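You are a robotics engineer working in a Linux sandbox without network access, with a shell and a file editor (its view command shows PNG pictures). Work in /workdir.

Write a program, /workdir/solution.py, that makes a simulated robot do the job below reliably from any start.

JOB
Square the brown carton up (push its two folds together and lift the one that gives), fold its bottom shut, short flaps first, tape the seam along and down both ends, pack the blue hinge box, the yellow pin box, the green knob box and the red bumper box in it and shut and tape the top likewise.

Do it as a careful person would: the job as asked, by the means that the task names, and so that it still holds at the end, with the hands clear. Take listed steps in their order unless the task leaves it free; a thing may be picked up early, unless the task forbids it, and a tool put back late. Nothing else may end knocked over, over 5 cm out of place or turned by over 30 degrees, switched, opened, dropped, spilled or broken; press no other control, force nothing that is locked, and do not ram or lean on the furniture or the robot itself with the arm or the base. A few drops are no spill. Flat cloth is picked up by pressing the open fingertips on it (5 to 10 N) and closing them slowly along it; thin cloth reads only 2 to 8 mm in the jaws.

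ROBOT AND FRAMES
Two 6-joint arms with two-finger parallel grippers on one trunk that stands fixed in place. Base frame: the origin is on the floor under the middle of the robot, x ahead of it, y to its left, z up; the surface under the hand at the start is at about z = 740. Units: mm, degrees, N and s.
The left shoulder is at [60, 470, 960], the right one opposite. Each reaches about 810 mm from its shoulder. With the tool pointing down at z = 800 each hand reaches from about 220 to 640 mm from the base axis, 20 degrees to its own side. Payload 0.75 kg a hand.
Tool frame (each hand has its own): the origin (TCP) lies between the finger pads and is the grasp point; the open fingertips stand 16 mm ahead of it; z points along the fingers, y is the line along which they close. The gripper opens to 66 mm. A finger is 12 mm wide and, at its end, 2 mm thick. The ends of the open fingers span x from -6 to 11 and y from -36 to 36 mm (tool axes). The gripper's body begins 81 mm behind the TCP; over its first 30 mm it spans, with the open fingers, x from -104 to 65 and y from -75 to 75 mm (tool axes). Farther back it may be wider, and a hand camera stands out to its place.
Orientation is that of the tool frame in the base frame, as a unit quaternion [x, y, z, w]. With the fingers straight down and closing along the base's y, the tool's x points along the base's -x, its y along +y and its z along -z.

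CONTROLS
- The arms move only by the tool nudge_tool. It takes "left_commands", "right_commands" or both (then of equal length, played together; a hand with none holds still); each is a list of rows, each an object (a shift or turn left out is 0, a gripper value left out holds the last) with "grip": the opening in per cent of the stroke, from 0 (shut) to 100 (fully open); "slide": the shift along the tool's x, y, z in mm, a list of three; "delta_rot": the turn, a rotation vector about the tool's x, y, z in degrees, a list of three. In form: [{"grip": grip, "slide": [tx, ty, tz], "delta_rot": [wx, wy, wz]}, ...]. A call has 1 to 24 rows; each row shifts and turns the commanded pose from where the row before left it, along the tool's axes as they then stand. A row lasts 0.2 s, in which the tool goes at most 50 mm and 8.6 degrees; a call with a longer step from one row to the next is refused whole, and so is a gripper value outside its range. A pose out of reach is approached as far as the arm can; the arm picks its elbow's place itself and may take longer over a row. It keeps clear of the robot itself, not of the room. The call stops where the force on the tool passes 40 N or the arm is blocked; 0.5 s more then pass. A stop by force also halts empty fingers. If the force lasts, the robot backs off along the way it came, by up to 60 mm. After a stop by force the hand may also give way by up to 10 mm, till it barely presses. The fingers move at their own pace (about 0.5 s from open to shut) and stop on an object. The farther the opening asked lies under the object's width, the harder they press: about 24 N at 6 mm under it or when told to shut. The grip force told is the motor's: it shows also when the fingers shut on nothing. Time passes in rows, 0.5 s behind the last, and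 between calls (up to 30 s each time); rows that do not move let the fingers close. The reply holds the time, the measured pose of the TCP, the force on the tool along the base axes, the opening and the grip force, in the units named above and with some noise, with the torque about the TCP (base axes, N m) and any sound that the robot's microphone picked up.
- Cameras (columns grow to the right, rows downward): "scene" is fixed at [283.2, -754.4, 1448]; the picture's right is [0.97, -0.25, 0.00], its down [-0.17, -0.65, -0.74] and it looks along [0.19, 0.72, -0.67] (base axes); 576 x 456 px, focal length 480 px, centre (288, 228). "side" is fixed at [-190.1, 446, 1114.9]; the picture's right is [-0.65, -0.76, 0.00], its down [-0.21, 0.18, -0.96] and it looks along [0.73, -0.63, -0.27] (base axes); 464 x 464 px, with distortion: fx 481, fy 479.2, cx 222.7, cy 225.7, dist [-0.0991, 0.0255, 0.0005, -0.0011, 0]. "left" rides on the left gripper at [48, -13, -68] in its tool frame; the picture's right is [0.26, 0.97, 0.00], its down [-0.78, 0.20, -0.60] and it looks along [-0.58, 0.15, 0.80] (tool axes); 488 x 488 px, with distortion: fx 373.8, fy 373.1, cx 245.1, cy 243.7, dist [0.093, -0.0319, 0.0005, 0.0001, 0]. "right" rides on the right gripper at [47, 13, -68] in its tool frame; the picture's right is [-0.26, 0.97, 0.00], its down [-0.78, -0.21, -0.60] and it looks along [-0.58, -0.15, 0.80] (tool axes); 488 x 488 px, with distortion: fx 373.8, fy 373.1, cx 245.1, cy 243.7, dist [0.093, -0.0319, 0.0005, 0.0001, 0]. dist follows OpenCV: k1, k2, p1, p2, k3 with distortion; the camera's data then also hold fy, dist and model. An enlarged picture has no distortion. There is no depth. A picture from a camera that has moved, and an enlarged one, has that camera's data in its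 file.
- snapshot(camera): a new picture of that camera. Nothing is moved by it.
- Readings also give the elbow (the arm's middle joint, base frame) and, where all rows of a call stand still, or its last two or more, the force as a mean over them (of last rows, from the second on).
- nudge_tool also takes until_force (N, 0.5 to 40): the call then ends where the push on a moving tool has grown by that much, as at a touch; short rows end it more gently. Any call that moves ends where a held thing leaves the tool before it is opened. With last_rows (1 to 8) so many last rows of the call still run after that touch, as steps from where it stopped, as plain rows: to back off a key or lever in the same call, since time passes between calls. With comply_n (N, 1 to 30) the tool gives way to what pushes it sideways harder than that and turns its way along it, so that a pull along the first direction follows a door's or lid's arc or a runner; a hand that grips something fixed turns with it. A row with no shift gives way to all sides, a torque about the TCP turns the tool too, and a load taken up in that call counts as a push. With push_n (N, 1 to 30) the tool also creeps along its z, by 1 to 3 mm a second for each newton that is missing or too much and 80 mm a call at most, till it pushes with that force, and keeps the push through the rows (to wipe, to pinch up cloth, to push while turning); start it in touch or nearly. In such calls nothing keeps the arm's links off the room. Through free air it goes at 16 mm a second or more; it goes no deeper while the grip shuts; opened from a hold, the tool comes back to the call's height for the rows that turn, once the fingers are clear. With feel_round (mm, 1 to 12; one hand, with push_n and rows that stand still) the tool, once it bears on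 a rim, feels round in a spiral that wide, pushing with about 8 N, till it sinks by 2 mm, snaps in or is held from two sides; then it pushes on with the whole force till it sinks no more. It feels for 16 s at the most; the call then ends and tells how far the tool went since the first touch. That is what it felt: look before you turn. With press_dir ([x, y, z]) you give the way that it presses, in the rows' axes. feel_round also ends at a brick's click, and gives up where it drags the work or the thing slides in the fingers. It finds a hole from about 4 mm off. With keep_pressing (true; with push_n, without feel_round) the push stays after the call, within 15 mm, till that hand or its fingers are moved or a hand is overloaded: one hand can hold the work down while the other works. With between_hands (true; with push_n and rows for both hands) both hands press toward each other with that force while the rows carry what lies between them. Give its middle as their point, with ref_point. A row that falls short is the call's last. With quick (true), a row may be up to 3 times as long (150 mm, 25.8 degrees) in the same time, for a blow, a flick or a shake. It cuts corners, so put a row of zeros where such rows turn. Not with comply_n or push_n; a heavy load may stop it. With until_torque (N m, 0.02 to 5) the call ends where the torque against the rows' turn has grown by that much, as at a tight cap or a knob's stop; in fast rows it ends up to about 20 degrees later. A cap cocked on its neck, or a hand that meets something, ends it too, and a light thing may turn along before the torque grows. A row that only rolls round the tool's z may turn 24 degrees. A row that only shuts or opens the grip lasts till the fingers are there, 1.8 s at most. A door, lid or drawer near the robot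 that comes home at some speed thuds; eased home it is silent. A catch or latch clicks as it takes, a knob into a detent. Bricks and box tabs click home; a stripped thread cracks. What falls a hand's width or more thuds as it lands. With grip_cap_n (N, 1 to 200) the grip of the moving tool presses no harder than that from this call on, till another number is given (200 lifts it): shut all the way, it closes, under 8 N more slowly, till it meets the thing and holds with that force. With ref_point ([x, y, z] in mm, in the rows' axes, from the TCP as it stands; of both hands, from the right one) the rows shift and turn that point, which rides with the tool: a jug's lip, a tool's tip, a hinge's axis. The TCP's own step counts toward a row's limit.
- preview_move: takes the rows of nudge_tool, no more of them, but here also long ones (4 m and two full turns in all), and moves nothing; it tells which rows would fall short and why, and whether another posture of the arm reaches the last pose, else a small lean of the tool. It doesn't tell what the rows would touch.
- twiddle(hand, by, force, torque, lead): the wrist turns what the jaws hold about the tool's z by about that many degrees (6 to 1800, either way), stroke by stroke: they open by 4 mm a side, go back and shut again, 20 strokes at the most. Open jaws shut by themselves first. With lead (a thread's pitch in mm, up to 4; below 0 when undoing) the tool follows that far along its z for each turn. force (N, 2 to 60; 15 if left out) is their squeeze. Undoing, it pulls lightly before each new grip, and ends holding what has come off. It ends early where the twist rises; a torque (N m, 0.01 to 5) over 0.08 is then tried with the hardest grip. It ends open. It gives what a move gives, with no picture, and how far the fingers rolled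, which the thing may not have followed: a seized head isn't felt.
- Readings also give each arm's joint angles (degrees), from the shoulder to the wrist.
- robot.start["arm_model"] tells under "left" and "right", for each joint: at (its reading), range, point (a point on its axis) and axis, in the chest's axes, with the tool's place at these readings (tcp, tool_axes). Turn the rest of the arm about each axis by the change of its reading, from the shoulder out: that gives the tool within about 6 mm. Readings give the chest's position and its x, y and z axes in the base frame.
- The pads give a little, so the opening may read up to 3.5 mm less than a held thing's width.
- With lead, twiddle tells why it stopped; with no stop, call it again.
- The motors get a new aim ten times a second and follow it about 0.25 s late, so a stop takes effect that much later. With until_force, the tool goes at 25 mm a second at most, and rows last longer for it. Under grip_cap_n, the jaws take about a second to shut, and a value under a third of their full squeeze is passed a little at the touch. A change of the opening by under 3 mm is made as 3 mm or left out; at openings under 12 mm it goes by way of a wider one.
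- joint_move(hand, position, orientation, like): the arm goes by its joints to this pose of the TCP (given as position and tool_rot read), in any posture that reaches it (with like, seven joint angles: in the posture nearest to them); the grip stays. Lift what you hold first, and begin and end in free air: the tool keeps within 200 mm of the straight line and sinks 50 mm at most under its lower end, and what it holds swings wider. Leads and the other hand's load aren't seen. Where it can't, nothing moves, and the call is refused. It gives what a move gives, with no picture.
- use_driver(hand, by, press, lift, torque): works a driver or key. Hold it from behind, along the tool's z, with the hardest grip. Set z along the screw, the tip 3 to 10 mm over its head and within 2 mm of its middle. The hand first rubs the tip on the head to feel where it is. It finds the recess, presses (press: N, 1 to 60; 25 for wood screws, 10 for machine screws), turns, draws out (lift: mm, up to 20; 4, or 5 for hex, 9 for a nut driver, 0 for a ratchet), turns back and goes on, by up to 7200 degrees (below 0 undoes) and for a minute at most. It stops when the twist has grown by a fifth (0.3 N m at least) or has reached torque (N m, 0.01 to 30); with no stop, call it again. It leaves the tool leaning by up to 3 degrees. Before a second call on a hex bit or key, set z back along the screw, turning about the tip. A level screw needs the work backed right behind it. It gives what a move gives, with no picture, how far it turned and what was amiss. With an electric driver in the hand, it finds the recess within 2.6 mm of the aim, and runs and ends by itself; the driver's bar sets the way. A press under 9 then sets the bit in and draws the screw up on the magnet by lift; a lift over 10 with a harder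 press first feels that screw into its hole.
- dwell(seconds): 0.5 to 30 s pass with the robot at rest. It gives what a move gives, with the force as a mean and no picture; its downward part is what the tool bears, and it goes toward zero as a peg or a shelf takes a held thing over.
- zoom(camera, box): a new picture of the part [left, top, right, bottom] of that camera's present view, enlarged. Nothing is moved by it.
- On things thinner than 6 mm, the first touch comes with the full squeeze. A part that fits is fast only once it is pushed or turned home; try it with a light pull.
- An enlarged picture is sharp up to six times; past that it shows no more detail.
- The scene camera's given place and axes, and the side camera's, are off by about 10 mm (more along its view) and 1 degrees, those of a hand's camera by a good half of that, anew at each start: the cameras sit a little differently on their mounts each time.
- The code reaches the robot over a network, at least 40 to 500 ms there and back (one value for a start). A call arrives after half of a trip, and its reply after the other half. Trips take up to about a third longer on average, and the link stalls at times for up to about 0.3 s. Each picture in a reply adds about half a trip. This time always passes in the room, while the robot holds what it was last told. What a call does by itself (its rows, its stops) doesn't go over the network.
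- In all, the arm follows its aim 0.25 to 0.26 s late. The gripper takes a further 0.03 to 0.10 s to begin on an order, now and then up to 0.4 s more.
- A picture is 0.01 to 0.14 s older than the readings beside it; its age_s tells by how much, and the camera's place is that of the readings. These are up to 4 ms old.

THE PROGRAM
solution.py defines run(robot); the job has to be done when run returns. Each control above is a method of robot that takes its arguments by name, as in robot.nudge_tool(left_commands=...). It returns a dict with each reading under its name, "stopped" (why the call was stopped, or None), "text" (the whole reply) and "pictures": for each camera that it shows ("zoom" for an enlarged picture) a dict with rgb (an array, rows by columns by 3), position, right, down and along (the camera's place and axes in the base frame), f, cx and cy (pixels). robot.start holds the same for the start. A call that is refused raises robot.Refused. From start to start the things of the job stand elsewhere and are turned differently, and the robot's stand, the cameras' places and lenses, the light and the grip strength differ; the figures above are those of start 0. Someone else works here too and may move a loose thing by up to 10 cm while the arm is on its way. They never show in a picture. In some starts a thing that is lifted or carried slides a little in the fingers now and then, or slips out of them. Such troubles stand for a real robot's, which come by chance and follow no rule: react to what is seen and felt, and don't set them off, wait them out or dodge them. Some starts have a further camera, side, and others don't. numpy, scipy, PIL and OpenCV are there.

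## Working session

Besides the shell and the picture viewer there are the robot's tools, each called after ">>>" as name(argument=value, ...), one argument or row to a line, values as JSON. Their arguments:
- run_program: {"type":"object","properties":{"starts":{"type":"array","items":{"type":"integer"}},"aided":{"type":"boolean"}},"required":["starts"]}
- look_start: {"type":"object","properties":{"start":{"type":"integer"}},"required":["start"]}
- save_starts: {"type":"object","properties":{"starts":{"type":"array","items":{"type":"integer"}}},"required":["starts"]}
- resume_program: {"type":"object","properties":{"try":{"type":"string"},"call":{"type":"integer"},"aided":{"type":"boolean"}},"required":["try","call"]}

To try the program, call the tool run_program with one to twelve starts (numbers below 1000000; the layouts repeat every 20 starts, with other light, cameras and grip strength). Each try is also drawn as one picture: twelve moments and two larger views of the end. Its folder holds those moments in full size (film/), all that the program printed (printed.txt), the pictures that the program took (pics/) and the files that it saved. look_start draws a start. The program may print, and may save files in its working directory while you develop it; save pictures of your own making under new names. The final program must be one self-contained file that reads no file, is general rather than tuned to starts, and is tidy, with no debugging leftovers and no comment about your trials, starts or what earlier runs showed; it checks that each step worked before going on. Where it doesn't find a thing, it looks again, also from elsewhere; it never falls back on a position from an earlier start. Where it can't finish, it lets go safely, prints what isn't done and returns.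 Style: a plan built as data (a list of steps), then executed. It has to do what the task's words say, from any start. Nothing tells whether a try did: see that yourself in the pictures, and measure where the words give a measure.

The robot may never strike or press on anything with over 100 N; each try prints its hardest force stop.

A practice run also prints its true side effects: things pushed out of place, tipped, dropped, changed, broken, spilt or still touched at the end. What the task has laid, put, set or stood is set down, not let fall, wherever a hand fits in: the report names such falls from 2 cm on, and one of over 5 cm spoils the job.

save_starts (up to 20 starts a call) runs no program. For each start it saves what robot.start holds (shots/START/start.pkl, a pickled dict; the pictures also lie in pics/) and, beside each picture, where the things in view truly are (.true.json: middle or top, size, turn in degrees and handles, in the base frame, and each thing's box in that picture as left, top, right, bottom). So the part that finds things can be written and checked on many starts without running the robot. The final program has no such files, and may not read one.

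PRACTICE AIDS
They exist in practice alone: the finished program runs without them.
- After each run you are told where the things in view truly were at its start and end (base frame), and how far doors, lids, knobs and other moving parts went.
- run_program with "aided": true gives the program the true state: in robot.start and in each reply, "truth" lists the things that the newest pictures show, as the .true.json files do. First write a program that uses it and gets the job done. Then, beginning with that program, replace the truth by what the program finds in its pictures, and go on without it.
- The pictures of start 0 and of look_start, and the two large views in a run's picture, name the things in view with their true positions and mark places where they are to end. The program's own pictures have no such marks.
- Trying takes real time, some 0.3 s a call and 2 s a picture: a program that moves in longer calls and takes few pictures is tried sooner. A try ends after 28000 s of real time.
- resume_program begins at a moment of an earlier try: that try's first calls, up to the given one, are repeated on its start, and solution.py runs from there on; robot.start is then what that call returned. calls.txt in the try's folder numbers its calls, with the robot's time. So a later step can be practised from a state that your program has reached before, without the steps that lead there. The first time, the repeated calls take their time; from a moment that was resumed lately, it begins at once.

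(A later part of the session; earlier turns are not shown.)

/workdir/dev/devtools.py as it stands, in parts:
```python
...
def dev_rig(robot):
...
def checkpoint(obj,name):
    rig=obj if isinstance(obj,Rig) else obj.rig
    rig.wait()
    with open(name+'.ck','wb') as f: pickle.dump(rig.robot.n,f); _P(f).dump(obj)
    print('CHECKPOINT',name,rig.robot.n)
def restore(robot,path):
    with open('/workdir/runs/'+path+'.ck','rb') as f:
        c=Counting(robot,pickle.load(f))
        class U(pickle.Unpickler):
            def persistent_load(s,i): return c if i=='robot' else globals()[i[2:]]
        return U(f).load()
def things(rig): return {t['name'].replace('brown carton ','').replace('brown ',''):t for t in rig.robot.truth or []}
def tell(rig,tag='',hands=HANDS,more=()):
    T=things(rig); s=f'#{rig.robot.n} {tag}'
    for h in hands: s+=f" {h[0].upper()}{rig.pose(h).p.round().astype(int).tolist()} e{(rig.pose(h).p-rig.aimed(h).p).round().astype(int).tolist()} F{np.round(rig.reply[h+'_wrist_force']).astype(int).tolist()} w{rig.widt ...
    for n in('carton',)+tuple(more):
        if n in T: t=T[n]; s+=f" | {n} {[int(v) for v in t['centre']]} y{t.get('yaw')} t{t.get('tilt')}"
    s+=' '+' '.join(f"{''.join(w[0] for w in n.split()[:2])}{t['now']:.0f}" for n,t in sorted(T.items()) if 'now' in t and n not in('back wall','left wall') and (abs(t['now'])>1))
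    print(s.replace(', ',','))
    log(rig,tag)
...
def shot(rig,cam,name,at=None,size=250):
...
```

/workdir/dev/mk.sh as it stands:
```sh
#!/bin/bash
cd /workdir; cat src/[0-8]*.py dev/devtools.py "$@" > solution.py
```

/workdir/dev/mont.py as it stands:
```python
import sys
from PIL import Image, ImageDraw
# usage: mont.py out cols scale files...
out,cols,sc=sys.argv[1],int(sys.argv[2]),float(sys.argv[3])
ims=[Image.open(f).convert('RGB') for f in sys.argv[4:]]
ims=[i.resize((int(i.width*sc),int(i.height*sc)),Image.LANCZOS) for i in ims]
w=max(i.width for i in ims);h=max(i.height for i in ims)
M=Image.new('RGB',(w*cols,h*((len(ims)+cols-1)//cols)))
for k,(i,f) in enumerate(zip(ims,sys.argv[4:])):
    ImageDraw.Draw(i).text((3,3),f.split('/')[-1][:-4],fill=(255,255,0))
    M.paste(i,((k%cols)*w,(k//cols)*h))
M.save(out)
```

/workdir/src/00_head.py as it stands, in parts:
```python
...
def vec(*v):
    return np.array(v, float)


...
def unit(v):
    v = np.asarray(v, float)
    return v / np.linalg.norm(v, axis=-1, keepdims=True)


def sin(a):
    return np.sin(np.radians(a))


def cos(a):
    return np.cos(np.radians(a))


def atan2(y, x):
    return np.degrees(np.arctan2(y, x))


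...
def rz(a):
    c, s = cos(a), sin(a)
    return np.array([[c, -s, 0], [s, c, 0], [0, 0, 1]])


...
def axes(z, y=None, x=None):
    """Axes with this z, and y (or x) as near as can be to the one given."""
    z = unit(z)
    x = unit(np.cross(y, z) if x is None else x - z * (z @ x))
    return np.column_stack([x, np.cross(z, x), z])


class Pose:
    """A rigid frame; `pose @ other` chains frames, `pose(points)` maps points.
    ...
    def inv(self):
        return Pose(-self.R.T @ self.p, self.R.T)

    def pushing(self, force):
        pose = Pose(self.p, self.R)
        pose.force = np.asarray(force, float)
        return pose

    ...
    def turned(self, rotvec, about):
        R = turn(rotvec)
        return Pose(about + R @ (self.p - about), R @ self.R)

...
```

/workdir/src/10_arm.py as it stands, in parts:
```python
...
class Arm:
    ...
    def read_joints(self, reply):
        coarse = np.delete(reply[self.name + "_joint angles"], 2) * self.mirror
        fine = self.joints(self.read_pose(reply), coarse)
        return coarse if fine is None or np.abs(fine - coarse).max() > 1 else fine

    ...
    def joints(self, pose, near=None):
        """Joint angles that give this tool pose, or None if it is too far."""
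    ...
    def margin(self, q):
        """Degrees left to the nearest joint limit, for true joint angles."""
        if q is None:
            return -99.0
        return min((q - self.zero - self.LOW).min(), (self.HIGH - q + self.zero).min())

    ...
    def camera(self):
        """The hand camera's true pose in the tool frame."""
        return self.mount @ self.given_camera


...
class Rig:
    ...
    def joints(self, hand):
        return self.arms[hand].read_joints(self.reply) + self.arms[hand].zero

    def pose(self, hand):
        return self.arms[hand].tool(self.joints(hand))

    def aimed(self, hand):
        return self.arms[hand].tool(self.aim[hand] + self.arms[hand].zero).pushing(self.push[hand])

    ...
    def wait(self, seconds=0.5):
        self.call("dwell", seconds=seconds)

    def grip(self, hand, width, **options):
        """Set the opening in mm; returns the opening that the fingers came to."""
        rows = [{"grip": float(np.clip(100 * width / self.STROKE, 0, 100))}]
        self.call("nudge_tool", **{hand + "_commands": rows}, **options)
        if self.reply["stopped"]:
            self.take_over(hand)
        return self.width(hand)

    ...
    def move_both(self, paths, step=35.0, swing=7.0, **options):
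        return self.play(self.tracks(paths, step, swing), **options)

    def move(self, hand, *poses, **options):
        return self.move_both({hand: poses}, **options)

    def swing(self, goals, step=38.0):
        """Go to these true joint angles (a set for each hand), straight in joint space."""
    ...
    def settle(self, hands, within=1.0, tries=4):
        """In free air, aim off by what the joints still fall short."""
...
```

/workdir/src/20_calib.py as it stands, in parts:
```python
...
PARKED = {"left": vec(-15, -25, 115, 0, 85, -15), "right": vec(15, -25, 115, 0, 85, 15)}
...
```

>>> run_program(
  starts=[17],
  aided=true,
)

```text
start 17: the program ran to its end; ended at 57 s after 36 calls; force stops 0; side effects: none; picture: runs/019_start17/film.png
truly, at the start (base frame, mm): brown carton middle [440.0, -150.0, 742.0], turned -90.0 degrees; blue hinge box middle [395.0, 180.0, 769.0], turned -90.0 degrees; brown carton inside top [395.0, -150.0, 828.0], turned -90.0 degrees; yellow pin box middle [395.0, 65.0, 764.0], turned -90.0 degrees; green knob box middle [485.0, 180.0, 769.0], turned -90.0 degrees; red bumper box middle [485.0, 65.0, 761.0], turned -90.0 degrees; spares board middle [440.0, 125.0, 744.0], turned -90.0 degrees; brown carton left bottom flap middle [350.0, -115.0, 749.0], turned to 0.0 degrees (shut 90.0, open 0.0); brown carton front bottom flap middle [346.0, -150.0, 742.0], turned to 0.0 degrees (shut 90.0, open 0.0); brown carton left wall middle [440.0, -115.0, 749.0], turned to 2.0 degrees (shut 90.0, open 0.0); brown carton back bottom flap middle [346.0, -320.0, 752.0], turned to 0.0 degrees (shut 90.0, open 0.0); brown carton back wall middle [440.0, -320.0, 752.0], turned to 178.0 degrees (shut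 90.0, open 0.0); brown carton right bottom flap middle [350.0, -355.0, 745.0], turned to -0.0 degrees (shut 90.0, open 0.0); brown carton left top flap middle [530.0, -115.0, 749.0], turned to 0.0 degrees (shut 90.0, open 0.0); brown carton front top flap middle [534.0, -150.0, 742.0], turned to 0.0 degrees (shut 90.0, open 0.0); brown carton right wall middle [440.0, -355.0, 745.0], turned to 2.0 degrees (shut 90.0, open 0.0)
truly, at the end (base frame, mm): brown carton middle [388.0, -114.0, 742.0], turned -91.0 degrees; blue hinge box middle [395.0, 180.0, 769.0], turned -90.0 degrees; brown carton inside top [343.0, -113.0, 828.0], turned -91.0 degrees; yellow pin box middle [395.0, 65.0, 764.0], turned -90.0 degrees; green knob box middle [485.0, 180.0, 769.0], turned -90.0 degrees; red bumper box middle [485.0, 65.0, 761.0], turned -90.0 degrees; brown carton back wall middle [385.0, -278.0, 791.0], turned to 164.6 degrees (shut 90.0, open 0.0); brown carton back top flap middle [479.0, -279.0, 791.0], turned to 0.0 degrees (shut 90.0, open 0.0); brown carton back bottom flap middle [291.0, -276.0, 791.0], turned to 0.1 degrees (shut 90.0, open 0.0); brown carton right wall middle [384.0, -316.0, 764.0], turned to 15.4 degrees (shut 90.0, open 0.0); spares board middle [440.0, 125.0, 744.0], turned -90.0 degrees; brown carton right top flap middle [474.0, -318.0, 764.0], turned to -0.0 degrees (shut 90.0, open 0.0); brown carton right bottom flap middle [294.0, -315.0, 764.0], turned to -0.1 degrees (shut 90.0, open 0.0); brown carton left wall middle [389.0, -75.0, 768.0], turned to 15.4 degrees (shut 90.0, open 0.0); brown carton left top flap middle [479.0, -77.0, 768.0], turned to -0.0 degrees (shut 90.0, open 0.0); brown carton left bottom flap middle [299.0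, -74.0, 768.0], turned to 0.0 degrees (shut 90.0, open 0.0)
truly, parts that move: brown carton left bottom flap turns from 90 (shut) to 0 (open) degrees: 0 at the start, 0 to 0 on the way, 0 at the end; brown carton front bottom flap turns from 90 (shut) to 0 (open) degrees: 0 at the start, 0 to 0.6 on the way, 0.6 at the end; brown carton left wall turns from 90 (shut) to 0 (open) degrees: 2 at the start, 2 to 68 on the way, 15.4 at the end; brown carton back bottom flap turns from 90 (shut) to 0 (open) degrees: 0 at the start, 0 to 0.1 on the way, 0.1 at the end; brown carton back wall turns from 90 (shut) to 0 (open) degrees: 178 at the start, 112 to 178 on the way, 164.6 at the end; brown carton right bottom flap turns from 90 (shut) to 0 (open) degrees: -0 at the start, -0.1 to -0 on the way, -0.1 at the end; brown carton left top flap turns from 90 (shut) to 0 (open) degrees: 0 at the start, 0 to 0 on the way, -0 at the end; brown carton front top flap turns from 90 (shut) to 0 (open) degrees: 0 at the start, 0 to 0.4 on the way, 0.4 at the end
9 th5 F5 L[393,-34,759] e[-1,0,2] F[-8,16,5] w0 R[379,-423,786] e[1,-1,1] F[1,-6,-5] w66 | carton [386,-162,745] y-92.0 t1 rw2
    tips [389.6 -38.8 743.7] [ 376.3 -449.8  759.6] [ 375.9 -449.2  758.3]
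#20 th5 F7.5 L[393,-34,759] e[-1,0,2] F[-8,20,6] w0 R[379,-423,786] e[1,-1,1] F[2,-8,-4] w66 | carton [386,-162,745] y-92.0 t1 rw2
    tips [389.7 -39.  743.8] [ 376.5 -449.8  759.7] [ 375.9 -449.2  758.3]
#21 th5 F10 L[393,-34,759] e[0,0,2] F[-9,22,6] w0 R[380,-423,787] e[1,-1,2] F[-2,-9,-3] w66 | carton [386,-162,742] y-92.0 t0 rw5
    tips [390.1 -39.1 743.8] [ 376.8 -449.8  759.9] [ 375.9 -449.2  758.3]
#22 th8 F8.0 L[393,-35,759] e[0,0,2] F[-5,16,6] w0 R[380,-423,795] e[2,-2,1] F[-2,-11,-4] w66 | carton [387,-163,744] y-92.0 t1 rw6
    tips [390.1 -39.6 743.8] [ 377.4 -449.7  768.4] [ 375.9 -448.2  767.2]
#23 th14 F8 L[393,-35,759] e[0,-1,2] F[-4,16,7] w0 R[382,-422,812] e[3,-4,1] F[-2,-10,-5] w66 | carton [387,-163,747] y-91.0 t2 rw8
    tips [390.  -39.8 743.4] [ 379.7 -448.4  785.6] [ 376.1 -444.8  784.6]
#24 th25 F6 L[393,-35,759] e[0,0,2] F[-7,15,5] w0 R[383,-410,845] e[4,-2,2] F[0,-7,-4] w66 | carton [387,-163,743] y-91.0 t1 rw24
    tips [390.  -39.4 743.2] [ 380.3 -436.2  817.8] [ 376.4 -433.9  815.3]
#25 th40 F5 L[394,-35,758] e[0,0,1] F[-4,10,3] w0 R[383,-385,882] e[3,-1,2] F[-1,-7,-3] w66 | carton [388,-164,742] y-91.0 t0 rw41
    tips [390.4 -39.5 742.9] [ 380.7 -411.6  855.2] [ 377.3 -410.1  852.8]
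#26 th55 F5 L[394,-35,758] e[0,0,1] F[-4,10,2] w0 R[384,-349,914] e[3,2,4] F[0,-6,-1] w66 | carton [388,-165,742] y-91.0 t0 rw58
    tips [390.4 -39.5 742.4] [ 381.4 -374.9  886.9] [ 378.4 -377.4  882.8]
#27 th65 F4 L[394,-36,757] e[0,-1,1] F[1,4,2] w0 R[384,-323,928] e[2,2,4] F[-1,-4,-2] w66 | carton [388,-167,742] y-91.0 t0 rw68
    tips [390.4 -40.5 742. ] [ 381.7 -349.5  901.1] [ 379.3 -351.7  897.6]
#30  L[395,117,955] e[-3,1,-2] F[7,-6,0] w0 R[384,-322,928] e[1,3,4] F[-3,-2,-1] w66 | carton [388,-114,742] y-91.0 t0 rw15
#31 th75 L[395,117,955] e[-4,2,-2] F[7,-6,-1] w0 R[383,-299,931] e[0,-1,-3] F[-6,-3,-2] w66 | carton [388,-114,742] y-91.0 t0 rw15
#32 th90 L[395,117,955] e[-4,2,-2] F[7,-6,-1] w0 R[385,-254,937] e[0,0,-3] F[-6,-4,-2] w66 | carton [388,-114,742] y-91.0 t0 rw15
CHECKPOINT b 33
#34 free L[395,118,955] e[-4,2,-2] F[5,-4,0] w0 R[385,-282,971] e[2,1,1] F[0,1,-4] w66 | carton [388,-114,742] y-91.0 t0 rw15
#35 free L[395,118,956] e[-4,2,-1] F[4,-5,-1] w0 R[386,-282,972] e[2,1,2] F[1,0,-3] w66 | carton [388,-114,742] y-91.0 t0 rw15
```

```bash
cd /workdir; grep -n CHECK runs/019_start17/printed.txt; cat >> dev/devtools.py <<'E'
def chisel(p,heading,pitch,width=66):
    d=unit(heading); z=d*cos(pitch)-Z*sin(pitch); R=axes(z,x=-X)
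    s=np.sign(R[2,1]); 
    return Pose(vec(*p)-R@vec(3,-s*(width/2+1),16),R)
def lowtip(rig,h,width=66):
    P=rig.pose(h); s=np.sign(P.R[2,1]); return P(vec(3,-s*(width/2+1),16))
E
cat > dev/e11.py <<'E'
def run(robot):
    rig=restore(robot,'019_start17/a')
    C0=Pose((383,-160,740),rz(-1)); U=C0.R[:,1]
    def frame(th): return C0-U*np.interp(th,(25,70),(0,100))
    A=lambda th,C:C(vec(0,-120-170*cos(th),3.5+170*sin(th)))
    R=lambda th,C:chisel(A(th,C),U,70)
    Ls=[];Rs=[]
    for th in(2,2.1,4,7,10,15,20,25,32,40,48,55,62,70,80,90,97):
        C=frame(th); F=np.interp(th,(2,2.1,10,25,50),(4,18,18,10,7)); f=F*unit(C(vec(0,120,3.5))-A(th,C))-Z*np.interp(th,(70,90),(0,3))
        Ls.append(chisel(C(vec(0,121,1.5)),-U,np.interp(th,(40,70),(66,42)),2).pushing(-(f@U)*U-2*Z)); Rs.append(R(th,C).pushing(f))
        if th in(10,25,48,70,90,97): rig.move_both({'left':Ls,'right':Rs},step=6); tell(rig,f'th{th}'); Ls=[];Rs=[]
    L=rig.aimed('left')
    rig.move('right',R(97,C).pushing(-8*Z+2*U)); tell(rig)
    rig.move('left',L+U*10,L+U*40+Z*60,L+U*200+Z*220); tell(rig)
    checkpoint(rig,'b')
    now=97
    for top in(125,140,155):
        rig.move('right',*[R(th,C).pushing(-np.interp(th,(97,125),(8,5))*Z+np.interp(th,(97,125),(2,0))*U) for th in np.arange(now,top+1,4.)],step=10); tell(rig,f'th{top}')
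        rig.wait(2); tell(rig)
        back=top-50
        rig.move('right',*[R(th,C).pushing(-np.interp(th,(back,top),(0,5))*Z) for th in np.arange(top,back-1,-5.)],step=10); tell(rig,f'th{back}')
        rig.move('right',R(back,C)+Z*10-U*30); tell(rig,'free'); rig.wait(5); tell(rig,'free')
        T=things(rig); c=T['carton']; C=Pose(np.r_[c['centre'][:2],740],rz(c['yaw']+90)); U=C.R[:,1]; now=T['right wall']['now']
        if now<70: break
        rig.move('right',R(now,C)+Z*10-U*10,R(now,C),R(now,C).pushing(-8*Z),step=8)
    shot(rig,'scene','s2',(400,-200,820),300)
E
dev/mk.sh dev/e11.py
```

```text
7:CHECKPOINT a 17
31:CHECKPOINT b 33
```

>>> resume_program(
  try="019_start17",
  call=17,
  aided=true,
)

```text
start 17: the program ran to its end; ended at 117 s after 30 calls; force stops 1, the hardest at 40 N; side effects: spares carton right is still touched; picture: runs/020_start17/film.png
truly, at the start (base frame, mm): brown carton middle [440.0, -150.0, 742.0], turned -90.0 degrees; blue hinge box middle [395.0, 180.0, 769.0], turned -90.0 degrees; brown carton inside top [395.0, -150.0, 828.0], turned -90.0 degrees; yellow pin box middle [395.0, 65.0, 764.0], turned -90.0 degrees; green knob box middle [485.0, 180.0, 769.0], turned -90.0 degrees; red bumper box middle [485.0, 65.0, 761.0], turned -90.0 degrees; spares board middle [440.0, 125.0, 744.0], turned -90.0 degrees; brown carton left bottom flap middle [350.0, -115.0, 749.0], turned to 0.0 degrees (shut 90.0, open 0.0); brown carton front bottom flap middle [346.0, -150.0, 742.0], turned to 0.0 degrees (shut 90.0, open 0.0); brown carton left wall middle [440.0, -115.0, 749.0], turned to 2.0 degrees (shut 90.0, open 0.0); brown carton back bottom flap middle [346.0, -320.0, 752.0],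 turned to 0.0 degrees (shut 90.0, open 0.0); brown carton back wall middle [440.0, -320.0, 752.0], turned to 178.0 degrees (shut 90.0, open 0.0); brown carton right bottom flap middle [350.0, -355.0, 745.0], turned to -0.0 degrees (shut 90.0, open 0.0); brown carton left top flap middle [530.0, -115.0, 749.0], turned to 0.0 degrees (shut 90.0, open 0.0); brown carton front top flap middle [534.0, -150.0, 742.0], turned to 0.0 degrees (shut 90.0, open 0.0); brown carton right wall middle [440.0, -355.0, 745.0], turned to 2.0 degrees (shut 90.0, open 0.0)
truly, at the end (base frame, mm): brown carton middle [384.0, -219.0, 742.0], turned -95.0 degrees; blue hinge box middle [395.0, 180.0, 769.0], turned -90.0 degrees; brown carton inside top [340.0, -215.0, 828.0], turned -95.0 degrees; yellow pin box middle [395.0, 65.0, 764.0], turned -90.0 degrees; green knob box middle [485.0, 180.0, 769.0], turned -90.0 degrees; red bumper box middle [485.0, 65.0, 761.0], turned -90.0 degrees; brown carton back wall middle [385.0, -207.0, 915.0], turned to 85.8 degrees (shut 90.0, open 0.0); brown carton right wall middle [374.0, -334.0, 829.0], turned to 94.2 degrees (shut 90.0, open 0.0); brown carton back top flap middle [479.0, -215.0, 915.0], turned to 0.0 degrees (shut 90.0, open 0.0); brown carton back bottom flap middle [292.0, -199.0, 915.0], turned to 0.0 degrees (shut 90.0, open 0.0); brown carton right top flap middle [464.0, -342.0, 828.0], turned to 0.0 degrees (shut 90.0, open 0.0); brown carton right bottom flap middle [285.0, -327.0, 828.0], turned to 0.0 degrees (shut 90.0, open 0.0); brown carton left wall middle [395.0, -92.0, 828.0], turned to 94.2 degrees (shut 90.0, open 0.0); brown carton left bottom flap middle [306.0, -84.0, 828.0], turned to -0.0 degrees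 (shut 90.0, open 0.0); brown carton front top flap middle [478.0, -227.0, 742.0], turned to 0.2 degrees (shut 90.0, open 0.0); brown carton front bottom flap middle [291.0, -211.0, 742.0], turned to 0.1 degrees (shut 90.0, open 0.0)
truly, parts that move: brown carton left bottom flap turns from 90 (shut) to 0 (open) degrees: 0 at the start, 0 to 0 on the way, -0 at the end; brown carton front bottom flap turns from 90 (shut) to 0 (open) degrees: 0 at the start, 0 to 0.1 on the way, 0.1 at the end; brown carton left wall turns from 90 (shut) to 0 (open) degrees: 2 at the start, 2 to 135 on the way, 94.2 at the end; brown carton back bottom flap turns from 90 (shut) to 0 (open) degrees: 0 at the start, 0 to 0 on the way, 0 at the end; brown carton back wall turns from 90 (shut) to 0 (open) degrees: 178 at the start, 45 to 178 on the way, 85.8 at the end; brown carton right bottom flap turns from 90 (shut) to 0 (open) degrees: -0 at the start, -0 to -0 on the way, 0 at the end; brown carton left top flap turns from 90 (shut) to 0 (open) degrees: 0 at the start, 0 to 0 on the way, -0 at the end; brown carton front top flap turns from 90 (shut) to 0 (open) degrees: 0 at the start, 0 to 0.2 on the way, 0.2 at the end
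0] F[-5,-3,5] w66 | carton [379,-266,743] y-91.0 t0 rw94
#23 th97 L[388,-129,754] e[1,0,0] F[-1,6,1] w0 R[382,-331,939] e[0,2,0] F[-7,-6,9] w66 | carton [382,-266,743] y-92.0 t1 rw100
#24  L[388,-129,754] e[1,0,0] F[-1,5,1] w0 R[383,-331,938] e[0,2,-1] F[-9,-3,9] w66 | carton [382,-266,743] y-92.0 t1 rw100
#25  L[390,72,974] e[0,0,0] F[7,-5,-2] w0 R[382,-329,938] e[0,4,-1] F[-7,-1,7] w66 | carton [382,-266,742] y-91.0 t0 rw100
CHECKPOINT b 26
#27 th125 L[388,73,974] e[-2,1,0] F[6,-4,-2] w0 R[384,-256,907] e[1,0,-2] F[-6,-3,3] w66 | carton [382,-266,742] y-91.0 t0 rw127
#28  L[388,73,974] e[-2,1,0] F[6,-4,-2] w0 R[385,-256,907] e[1,0,-2] F[-4,-3,2] w66 | carton [382,-266,742] y-91.0 t0 rw127
#29 th75 L[388,74,974] e[-2,2,1] F[4,-4,-3] w0 R[383,-397,937] e[2,1,2] F[3,1,2] w66 | carton [382,-267,742] y-91.0 t0 rw77
#30 free L[388,74,975] e[-2,2,1] F[3,-4,-3] w0 R[382,-427,943] e[1,0,-1] F[0,1,-5] w66 | carton [382,-267,742] y-91.0 t0 rw73
#31 free L[387,74,975] e[-3,2,1] F[4,-3,-3] w0 R[382,-427,945] e[2,0,1] F[0,0,-4] w66 | carton [382,-267,742] y-91.0 t0 rw72
#34 th140 L[388,74,976] e[-2,2,2] F[2,-3,-1] w0 R[395,-231,893] e[9,0,12] F[-8,-7,21] w66 | carton [391,-257,742] y-91.0 t0 rw135
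#35  L[388,74,976] e[-2,2,2] F[2,-1,-2] w0 R[395,-231,893] e[10,0,12] F[-7,-7,20] w66 | carton [391,-257,742] y-91.0 t0 rw135
#36 th90 L[388,74,976] e[-2,2,2] F[1,0,-1] w0 R[385,-359,940] e[2,1,0] F[7,2,0] w66 | carton [381,-270,742] y-92.0 t0 rw92
#37 free L[388,74,976] e[-3,3,3] F[2,-2,0] w0 R[384,-390,949] e[2,1,-1] F[0,1,-4] w66 | carton [381,-270,742] y-92.0 t0 rw91
#38 free L[388,74,977] e[-3,3,3] F[1,-1,-1] w0 R[384,-390,951] e[2,0,1] F[1,0,-4] w66 | carton [381,-270,742] y-92.0 t0 rw91
   #41 stopped: stopped in row 9 (right hand): the force on the tool passed its limit at 40 N (the readings are from after the stop); the commanded pose is now the measured one
#41 th155 L[388,74,977] e[-2,3,4] F[3,-2,1] w0 R[402,-210,870] e[0,0,0] F[-1,0,1] w66 | carton [402,-211,742] y-90.0 t0 rw135
#42  L[388,74,977] e[-2,3,4] F[2,-2,1] w0 R[402,-211,870] e[0,0,0] F[-3,-1,0] w66 | carton [402,-211,742] y-90.0 t0 rw135
#43 th105 L[387,74,977] e[-3,3,3] F[2,-2,0] w0 R[383,-318,939] e[2,1,5] F[7,4,0] w66 | carton [384,-219,742] y-95.0 t0 rw94
#44 free L[387,74,977] e[-3,3,3] F[2,-1,1] w0 R[381,-349,949] e[1,0,5] F[7,1,1] w66 | carton [384,-219,742] y-95.0 t0 rw94
#45 free L[387,74,977] e[-3,3,3] F[2,-1,1] w0 R[380,-350,949] e[0,0,5] F[6,1,-1] w66 | carton [384,-219,742] y-95.0 t0 rw94
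```

```bash
cd /workdir
ls cal; python3 dev/mont.py tmp/a.png 3 1.0 cal/17_06.png cal/17_07.png cal/17_08.png cal/17_09.png cal/17_10.png cal/17_11.png
```

```text
17.pkTraceback (most recent call last):
  File "/workdir/dev/mont.py", line 5, in <module>
    ims=[Image.open(f).convert('RGB') for f in sys.argv[4:]]
         ~~~~~~~~~~^^^
    fp = builtins.open(filename, "rb")
FileNotFoundError: [Errno 2] No such file or directory: 'cal/17_06.png'
```

View /workdir/tmp/a.png

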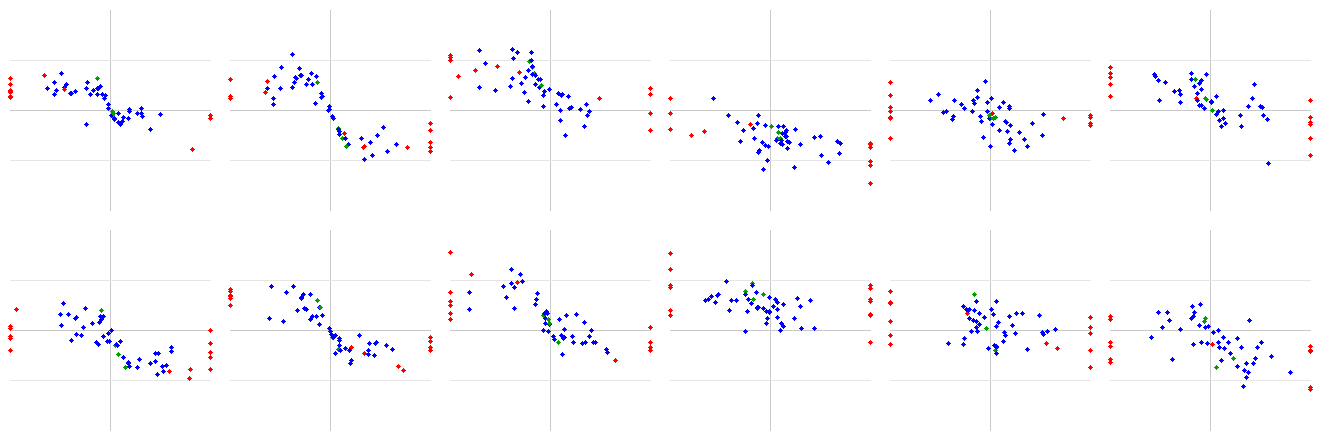

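```bash
cd /workdir; cat > dev/e12.py <<'E'
def run(robot):
    rig=dev_rig(robot); h='right'; arm=rig.arms[h]
    G=Pose((470,-550,769),rz(10))
    def cam_at(p,at,up=Z):
        C=Pose(p,axes(vec(*at)-vec(*p),y=up)); return C@arm.camera.inv()
    for k,(p,at) in enumerate([((430,-520,1010),(490,-550,769)),((420,-400,900),(560,-550,769)),((480,-700,900),(570,-560,769))]):
        T=cam_at(p,at,Z if k else X); q=arm.joints(T); print(q)
        if arm.margin(q)<3: continue
        rig.swing({h:q}); rig.wait(); shot(rig,h,f'g{k}')
    print(things(rig).get('red tape gun'))
    rig.swing(PARKED)
    P=G@Pose((-45,-13.5,-3),axes(-Z,y=Y))
    rig.swing({h:arm.joints(P+Z*120)}); rig.grip(h,45); rig.move(h,P+Z*40); rig.settle([h]); rig.move(h,P,step=10); tell(rig,'',[h],['red tape gun'])
    checkpoint(rig,'a')
    rig.grip(h,0); tell(rig,'',[h],['red tape gun']); print(rig.reply['right_grasp_force']); shot(rig,h,'h0')
    rig.move(h,P+Z*60,step=8); tell(rig,'',[h],['red tape gun']); rig.wait(2); tell(rig,'',[h],['red tape gun']);print(rig.reply['right_moment'],rig.aim[h]-arm.read_joints(rig.reply))
    shot(rig,h,'h1'); shot(rig,'scene','s1',(470,-550,830),250); print(things(rig).get('red tape gun'))
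E
dev/mk.sh dev/e12.py
```

```text
(no output)
```

>>> run_program(
  starts=[17],
  aided=true,
)

```text
start 17: the program ran to its end; ended at 41 s after 27 calls; force stops 0; side effects: spares gun was pushed out of place; spares gun is still touched; picture: runs/021_start17/film.png
truly, at the start (base frame, mm): brown carton middle [440.0, -150.0, 742.0], turned -90.0 degrees; blue hinge box middle [395.0, 180.0, 769.0], turned -90.0 degrees; brown carton inside top [395.0, -150.0, 828.0], turned -90.0 degrees; yellow pin box middle [395.0, 65.0, 764.0], turned -90.0 degrees; green knob box middle [485.0, 180.0, 769.0], turned -90.0 degrees; red bumper box middle [485.0, 65.0, 761.0], turned -90.0 degrees; spares board middle [440.0, 125.0, 744.0], turned -90.0 degrees; brown carton left bottom flap middle [350.0, -115.0, 749.0], turned to 0.0 degrees (shut 90.0, open 0.0); brown carton front bottom flap middle [346.0, -150.0, 742.0], turned to 0.0 degrees (shut 90.0, open 0.0); brown carton left wall middle [440.0, -115.0, 749.0], turned to 2.0 degrees (shut 90.0, open 0.0); brown carton back bottom flap middle [346.0, -320.0, 752.0], turned to 0.0 degrees (shut 90.0, open 0.0); brown carton back wall middle [440.0, -320.0, 752.0], turned to 178.0 degrees (shut 90.0, open 0.0); brown carton right bottom flap middle [350.0, -355.0, 745.0], turned to -0.0 degrees (shut 90.0, open 0.0); brown carton left top flap middle [530.0, -115.0, 749.0], turned to 0.0 degrees (shut 90.0, open 0.0); brown carton front top flap middle [534.0, -150.0, 742.0], turned to 0.0 degrees (shut 90.0, open 0.0); brown carton right wall middle [440.0, -355.0, 745.0], turned to 2.0 degrees (shut 90.0, open 0.0)
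truly, at the end (base frame, mm): brown carton middle [440.0, -150.0, 742.0], turned -90.0 degrees; blue hinge box middle [395.0, 180.0, 769.0], turned -90.0 degrees; brown carton inside top [395.0, -150.0, 828.0], turned -90.0 degrees; yellow pin box middle [395.0, 65.0, 764.0], turned -90.0 degrees; green knob box middle [485.0, 180.0, 769.0], turned -90.0 degrees; red bumper box middle [485.0, 65.0, 761.0], turned -90.0 degrees; red tape gun middle [471.0, -550.0, 811.0], turned 10.0 degrees; brown carton right wall middle [440.0, -355.0, 745.0], turned to 2.0 degrees (shut 90.0, open 0.0); brown carton right bottom flap middle [350.0, -355.0, 745.0], turned to -0.0 degrees (shut 90.0, open 0.0); brown carton right top flap middle [530.0, -355.0, 745.0], turned to -0.0 degrees (shut 90.0, open 0.0); brown carton back wall middle [440.0, -320.0, 752.0], turned to 178.0 degrees (shut 90.0, open 0.0); brown carton back bottom flap middle [346.0, -320.0, 752.0], turned to 0.0 degrees (shut 90.0, open 0.0); brown carton back top flap middle [534.0, -320.0, 752.0], turned to 0.0 degrees (shut 90.0, open 0.0); brown carton front bottom flap middle [346.0, -150.0, 742.0], turned to 0.0 degrees (shut 90.0, open 0.0); spares board middle [440.0, 125.0, 744.0], turned -90.0 degrees; brown carton front top flap middle [534.0, -150.0, 742.0], turned to 0.0 degrees (shut 90.0, open 0.0)
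truly, parts that move: brown carton left bottom flap turns from 90 (shut) to 0 (open) degrees: 0 at the start, 0 to 0 on the way, 0 at the end; brown carton front bottom flap turns from 90 (shut) to 0 (open) degrees: 0 at the start, 0 to 0 on the way, 0 at the end; brown carton left wall turns from 90 (shut) to 0 (open) degrees: 2 at the start, 2 to 2 on the way, 2 at the end; brown carton back bottom flap turns from 90 (shut) to 0 (open) degrees: 0 at the start, 0 to 0 on the way, 0 at the end; brown carton back wall turns from 90 (shut) to 0 (open) degrees: 178 at the start, 178 to 178 on the way, 178 at the end; brown carton right bottom flap turns from 90 (shut) to 0 (open) degrees: -0 at the start, -0 to -0 on the way, -0 at the end; brown carton left top flap turns from 90 (shut) to 0 (open) degrees: 0 at the start, 0 to 0 on the way, 0 at the end; brown carton front top flap turns from 90 (shut) to 0 (open) degrees: 0 at the start, 0 to 0 on the way, 0 at the end
[ -4.7  24.6  82.8  -8.4  94.9 -17.4]
[ 11.8  14.3 115.7 -26.9  42.2  62.6]
[ -27.9   33.1   83.8   17.    62.8 -108. ]
{'name': 'red tape gun', 'centre': [470.0, -550.0, 769.0], 'size': [307.0, 125.0, 58.0], 'yaw': 10.0, 'tilt': 0, 'foot_top_z': [740.0, 798.0], 'handles': [[381.0, -583.0, 769.0]]}
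#20  R[427,-572,764] e[-1,-1,-2] F[3,0,3] w45 | carton [440,-150,742] y-90.0 t0 | red tape gun [470,-550,769] y10.0 t0 rw2
CHECKPOINT a 21
#22  R[427,-572,763] e[-1,-1,-3] F[3,1,4] w22 | carton [440,-150,742] y-90.0 t0 | red tape gun [470,-549,769] y10.0 t0 rw2
25.5
#24  R[425,-572,820] e[-3,-1,-6] F[0,1,-9] w22 | carton [440,-150,742] y-90.0 t0 | red tape gun [470,-549,810] y10.0 t17 rw2
#25  R[425,-572,820] e[-3,-1,-6] F[0,-1,-7] w22 | carton [440,-150,742] y-90.0 t0 | red tape gun [471,-549,810] y10.0 t17 rw2
[-0.19, 0.05, -0.02] [ 0.3 -0.9  0.1  0.1 -0.2  0.4]
{'name': 'red tape gun', 'centre': [471.0, -550.0, 811.0], 'size': [307.0, 125.0, 58.0], 'yaw': 10.0, 'tilt': 17, 'foot_top_z': [737.0, 885.0], 'handles': [[386.0, -582.0, 838.0]]}
```

```bash
cd /workdir; r=runs/021_start17; python3 dev/mont.py tmp/a.png 3 1.25 $r/g0.png $r/g1.png $r/g2.png $r/h0.png $r/h1.png $r/s1.png
```

```text
(no output)
```

View /workdir/tmp/a.png

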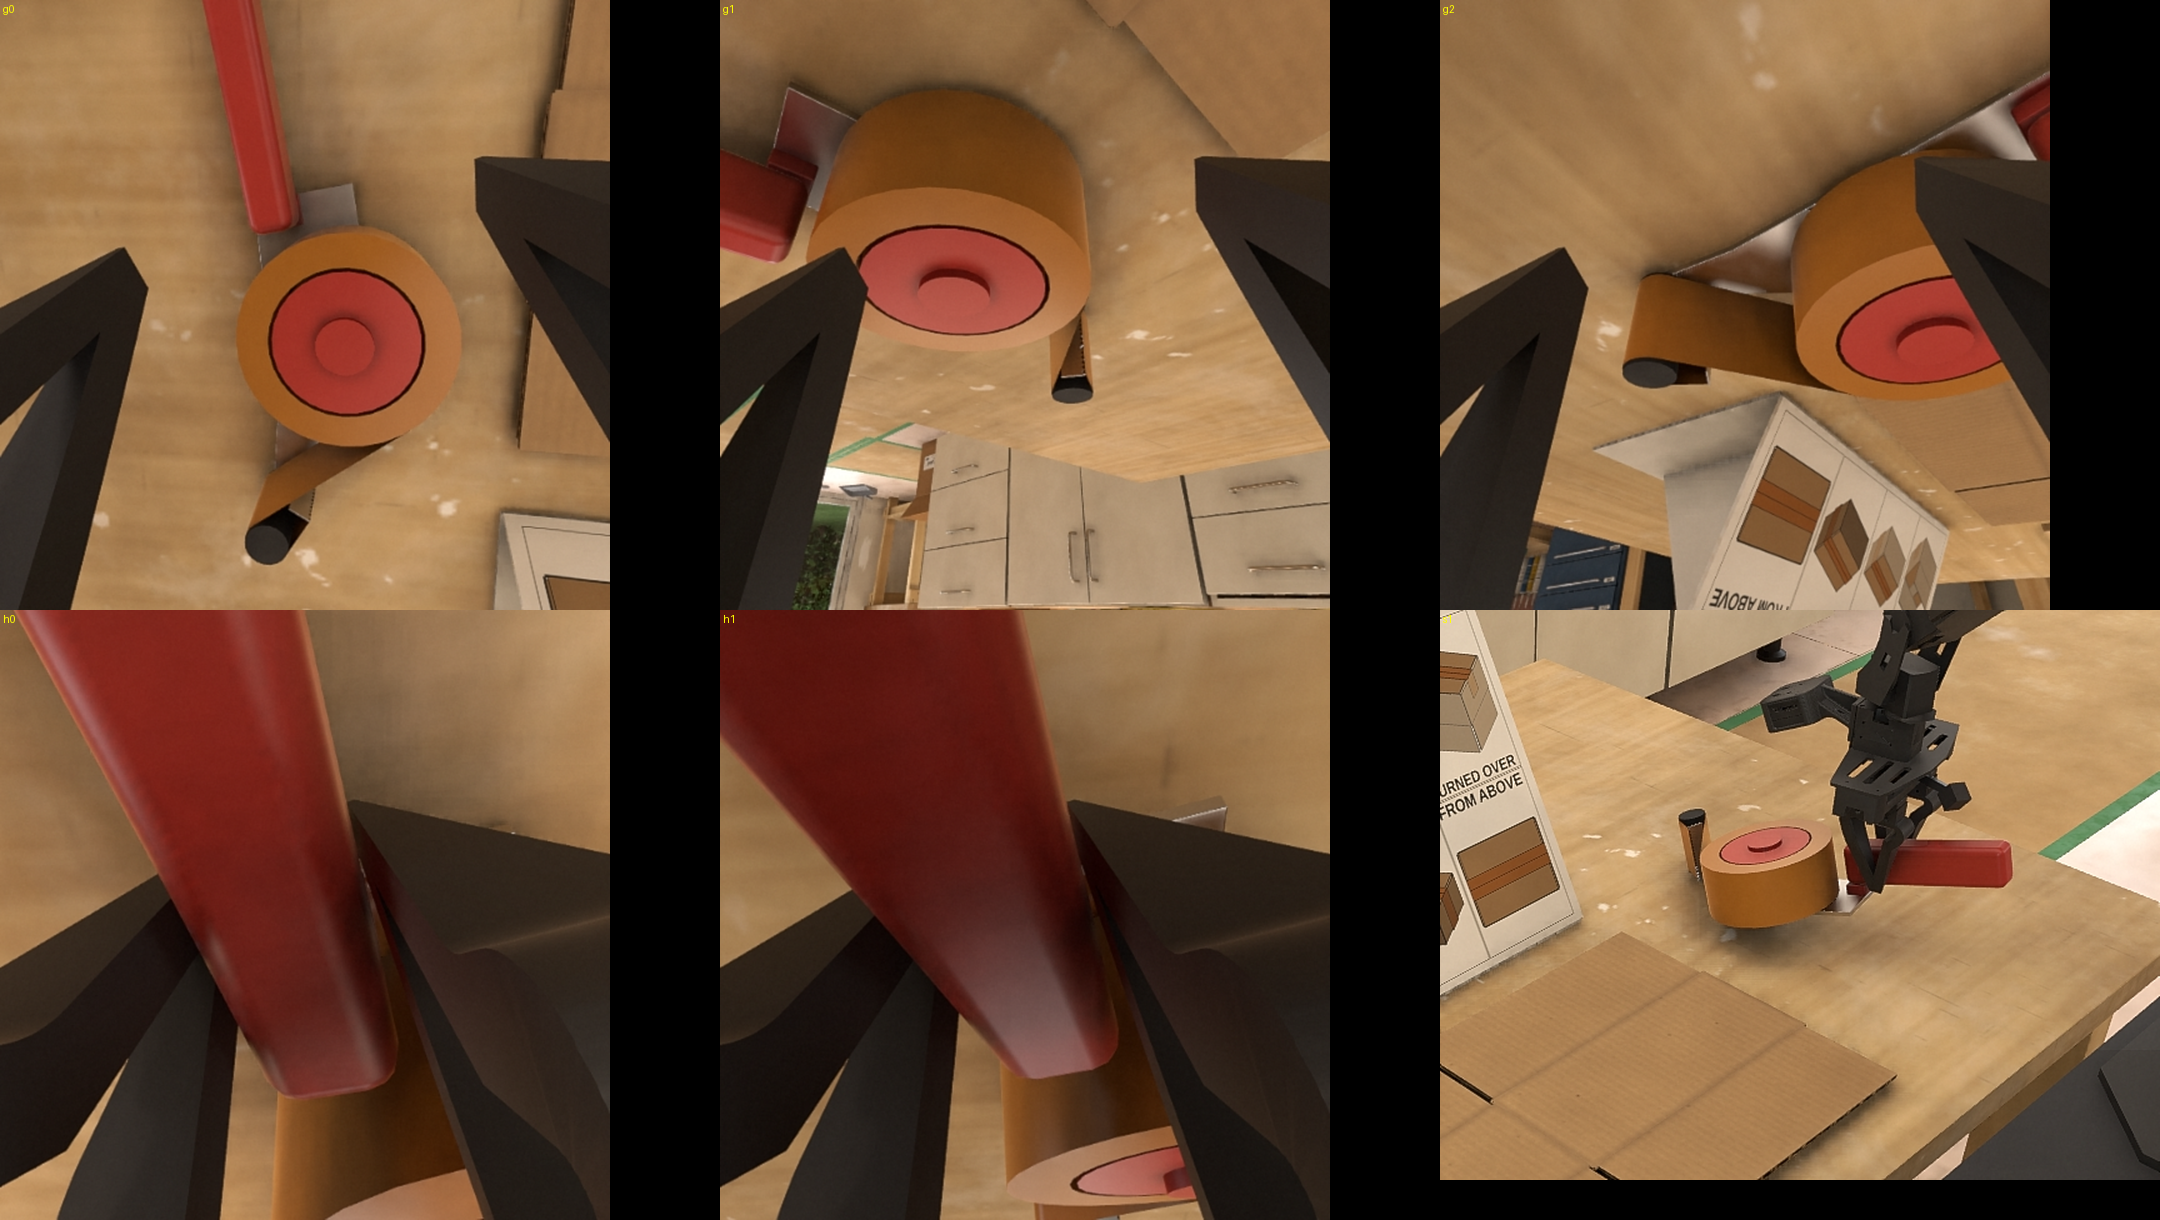

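```bash
cd /workdir
cat >> dev/devtools.py <<'E'
def gun_in_hand(rig,h='right'):
    t=things(rig)['red tape gun']; P=rig.pose(h).inv(); c=P(t['centre']); hd=P(t['handles'][0]); d=c-hd
    print('    gun in hand: centre',c,'handle',hd,'phi %.1f'%atan2(-d[0],d[2]),'world',t['centre'],t['yaw'],t['tilt'],t['foot_top_z'])
    return c,hd
E
cat > dev/e13.py <<'E'
def run(robot):
    rig=dev_rig(robot); h='right'; arm=rig.arms[h]
    G=Pose((470,-550,769),rz(10))
    P=G@Pose((-100,-15,3),axes(-Z,y=Y))
    rig.swing({h:arm.joints(P+Z*120)}); shot(rig,h,'h0'); rig.grip(h,45); rig.move(h,P+Z*40); rig.settle([h]); rig.move(h,P,step=10); tell(rig,'',[h])
    rig.grip(h,0); gun_in_hand(rig)
    rig.load[h]=(3.0,vec(0,0,100))
    pivot=G(vec(152,-15,-29))
    for a in(15,30,45,60):
        rig.move(h,*[Pose(P.turned(G.R[:,1]*b,pivot).p,P.R) for b in(a-10,a-5,a)],step=10); tell(rig,f'{a}',[h]); gun_in_hand(rig)
    Q=rig.aimed(h)
    for dz in(30,60,120):
        rig.move(h,Q+Z*dz,step=10); tell(rig,f'{dz}',[h]); gun_in_hand(rig)
    shot(rig,h,'h1'); shot(rig,'scene','s1',(520,-550,930),250)
    Q=rig.aimed(h)+vec(-80,0,30)
    for a in(0,15,30,45):
        rig.move(h,Q.turned(G.R[:,1]*-a,Q.p),step=15,swing=3); tell(rig,f'{a}',[h]); gun_in_hand(rig)
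    rig.move(h,Q,step=15,swing=3);  gun_in_hand(rig)
    shot(rig,h,'h2'); shot(rig,'scene','s2',(450,-550,960),250)
    checkpoint(rig,'a')
E
dev/mk.sh dev/e13.py
```

```text
(no output)
```

>>> run_program(
  starts=[17],
  aided=true,
)

```text
start 17: the program ran to its end; ended at 45 s after 29 calls; force stops 0; side effects: spares gun is still touched; picture: runs/022_start17/film.png
truly, at the start (base frame, mm): brown carton middle [440.0, -150.0, 742.0], turned -90.0 degrees; blue hinge box middle [395.0, 180.0, 769.0], turned -90.0 degrees; brown carton inside top [395.0, -150.0, 828.0], turned -90.0 degrees; yellow pin box middle [395.0, 65.0, 764.0], turned -90.0 degrees; green knob box middle [485.0, 180.0, 769.0], turned -90.0 degrees; red bumper box middle [485.0, 65.0, 761.0], turned -90.0 degrees; spares board middle [440.0, 125.0, 744.0], turned -90.0 degrees; brown carton left bottom flap middle [350.0, -115.0, 749.0], turned to 0.0 degrees (shut 90.0, open 0.0); brown carton front bottom flap middle [346.0, -150.0, 742.0], turned to 0.0 degrees (shut 90.0, open 0.0); brown carton left wall middle [440.0, -115.0, 749.0], turned to 2.0 degrees (shut 90.0, open 0.0); brown carton back bottom flap middle [346.0, -320.0, 752.0], turned to 0.0 degrees (shut 90.0, open 0.0); brown carton back wall middle [440.0, -320.0, 752.0], turned to 178.0 degrees (shut 90.0, open 0.0); brown carton right bottom flap middle [350.0, -355.0, 745.0], turned to -0.0 degrees (shut 90.0, open 0.0); brown carton left top flap middle [530.0, -115.0, 749.0], turned to 0.0 degrees (shut 90.0, open 0.0); brown carton front top flap middle [534.0, -150.0, 742.0], turned to 0.0 degrees (shut 90.0, open 0.0); brown carton right wall middle [440.0, -355.0, 745.0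], turned to 2.0 degrees (shut 90.0, open 0.0)
truly, at the end (base frame, mm): brown carton middle [440.0, -150.0, 742.0], turned -90.0 degrees; blue hinge box middle [395.0, 180.0, 769.0], turned -90.0 degrees; brown carton inside top [395.0, -150.0, 828.0], turned -90.0 degrees; yellow pin box middle [395.0, 65.0, 764.0], turned -90.0 degrees; green knob box middle [485.0, 180.0, 769.0], turned -90.0 degrees; red bumper box middle [485.0, 65.0, 761.0], turned -90.0 degrees; red tape gun middle [408.0, -546.0, 1012.0], turned -169.0 degrees; brown carton right wall middle [440.0, -355.0, 745.0], turned to 2.0 degrees (shut 90.0, open 0.0); brown carton right top flap middle [530.0, -355.0, 745.0], turned to -0.0 degrees (shut 90.0, open 0.0); brown carton right bottom flap middle [350.0, -355.0, 745.0], turned to -0.0 degrees (shut 90.0, open 0.0); brown carton back wall middle [440.0, -320.0, 752.0], turned to 178.0 degrees (shut 90.0, open 0.0); spares board middle [440.0, 125.0, 744.0], turned -90.0 degrees; brown carton back top flap middle [534.0, -320.0, 752.0], turned to 0.0 degrees (shut 90.0, open 0.0)
truly, parts that move: brown carton left bottom flap turns from 90 (shut) to 0 (open) degrees: 0 at the start, 0 to 0 on the way, 0 at the end; brown carton front bottom flap turns from 90 (shut) to 0 (open) degrees: 0 at the start, 0 to 0 on the way, 0 at the end; brown carton left wall turns from 90 (shut) to 0 (open) degrees: 2 at the start, 2 to 2 on the way, 2 at the end; brown carton back bottom flap turns from 90 (shut) to 0 (open) degrees: 0 at the start, 0 to 0 on the way, 0 at the end; brown carton back wall turns from 90 (shut) to 0 (open) degrees: 178 at the start, 178 to 178 on the way, 178 at the end; brown carton right bottom flap turns from 90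 (shut) to 0 (open) degrees: -0 at the start, -0 to -0 on the way, -0 at the end; brown carton left top flap turns from 90 (shut) to 0 (open) degrees: 0 at the start, 0 to 0 on the way, 0 at the end; brown carton front top flap turns from 90 (shut) to 0 (open) degrees: 0 at the start, 0 to 0 on the way, 0 at the end
,-8] w22 | carton [440,-150,742] y-90.0 t0 rw2
    gun in hand: centre [-100.3   14.2   31.1] handle [-9.6 -2.8  6.9] phi 75.1 world [485.0, -546.0, 804.0] 10.0 15 [736.0, 873.0]
#14 30 R[421,-574,893] e[-2,0,-1] F[-2,0,-7] w22 | carton [440,-150,742] y-90.0 t0 rw2
    gun in hand: centre [-92.8  14.4  55.8] handle [-10.1  -2.2  10.6] phi 61.4 world [509.0, -543.0, 836.0] 10.0 29 [735.0, 937.0]
#15 45 R[468,-565,941] e[-1,0,0] F[-10,2,-3] w22 | carton [440,-150,742] y-90.0 t0 rw2
    gun in hand: centre [-78.4  13.8  79. ] handle [-9.9 -2.7 14.6] phi 46.8 world [542.0, -538.0, 861.0] 9.0 44 [733.0, 990.0]
#16 60 R[523,-556,974] e[-3,-1,0] F[-12,1,-5] w22 | carton [440,-150,742] y-90.0 t0 rw2
    gun in hand: centre [-60.1  13.7  95.7] handle [-9.  -3.4 17.2] phi 33.1 world [579.0, -533.0, 878.0] 8.0 57 [732.0, 1024.0]
#17 30 R[523,-555,1001] e[-2,1,-3] F[-1,0,-8] w22 | carton [440,-150,742] y-90.0 t0 rw2
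    gun in hand: centre [-41.9  13.6 106.9] handle [-7.4 -3.3 19.4] phi 21.6 world [561.0, -535.0, 894.0] 8.0 69 [740.0, 1049.0]
#18 60 R[524,-554,1031] e[-2,2,-3] F[-6,0,-9] w22 | carton [440,-150,742] y-90.0 t0 rw2
    gun in hand: centre [-41.9  13.4 107. ] handle [-6.7 -3.4 19.4] phi 21.9 world [562.0, -534.0, 924.0] 8.0 69 [770.0, 1079.0]
#19 120 R[524,-553,1092] e[-1,2,-2] F[-15,2,-12] w22 | carton [440,-150,742] y-90.0 t0 rw2
    gun in hand: centre [-41.6  13.1 106.9] handle [-7.7 -2.9 20.3] phi 21.4 world [562.0, -534.0, 985.0] 8.0 69 [830.0, 1139.0]
#22 0 R[447,-554,1121] e[1,2,-4] F[13,-2,1] w22 | carton [440,-150,742] y-90.0 t0 rw2
    gun in hand: centre [-41.6  14.7 107.3] handle [-7.8 -2.5 19.6] phi 21.1 world [485.0, -533.0, 1013.0] 8.0 69 [859.0, 1168.0]
#23 15 R[446,-553,1120] e[0,2,-4] F[10,-1,1] w22 | carton [440,-150,742] y-90.0 t0 rw2
    gun in hand: centre [-15.8  14.4 116.1] handle [-4.8 -2.3 22.6] phi 6.7 world [486.0, -532.0, 1011.0] 9.0 69 [857.0, 1166.0]
#24 30 R[446,-554,1120] e[0,2,-4] F[9,-1,0] w22 | carton [440,-150,742] y-90.0 t0 rw2
    gun in hand: centre [ 11.5  14.7 117.9] handle [-1.4 -2.6 24.2] phi -7.8 world [490.0, -531.0, 1012.0] 9.0 69 [858.0, 1166.0]
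#25 45 R[446,-553,1121] e[0,2,-4] F[8,-2,0] w22 | carton [440,-150,742] y-90.0 t0 rw2
    gun in hand: centre [ 34.8  14.9 113.2] handle [ 1.9 -1.8 25.4] phi -20.5 world [496.0, -529.0, 1015.0] 9.0 66 [862.0, 1168.0]
    gun in hand: centre [ 36.5  15.  111.8] handle [ 1.7 -2.3 24.9] phi -21.8 world [408.0, -546.0, 1011.0] -169.0 112 [857.0, 1165.0]
CHECKPOINT a 29
```

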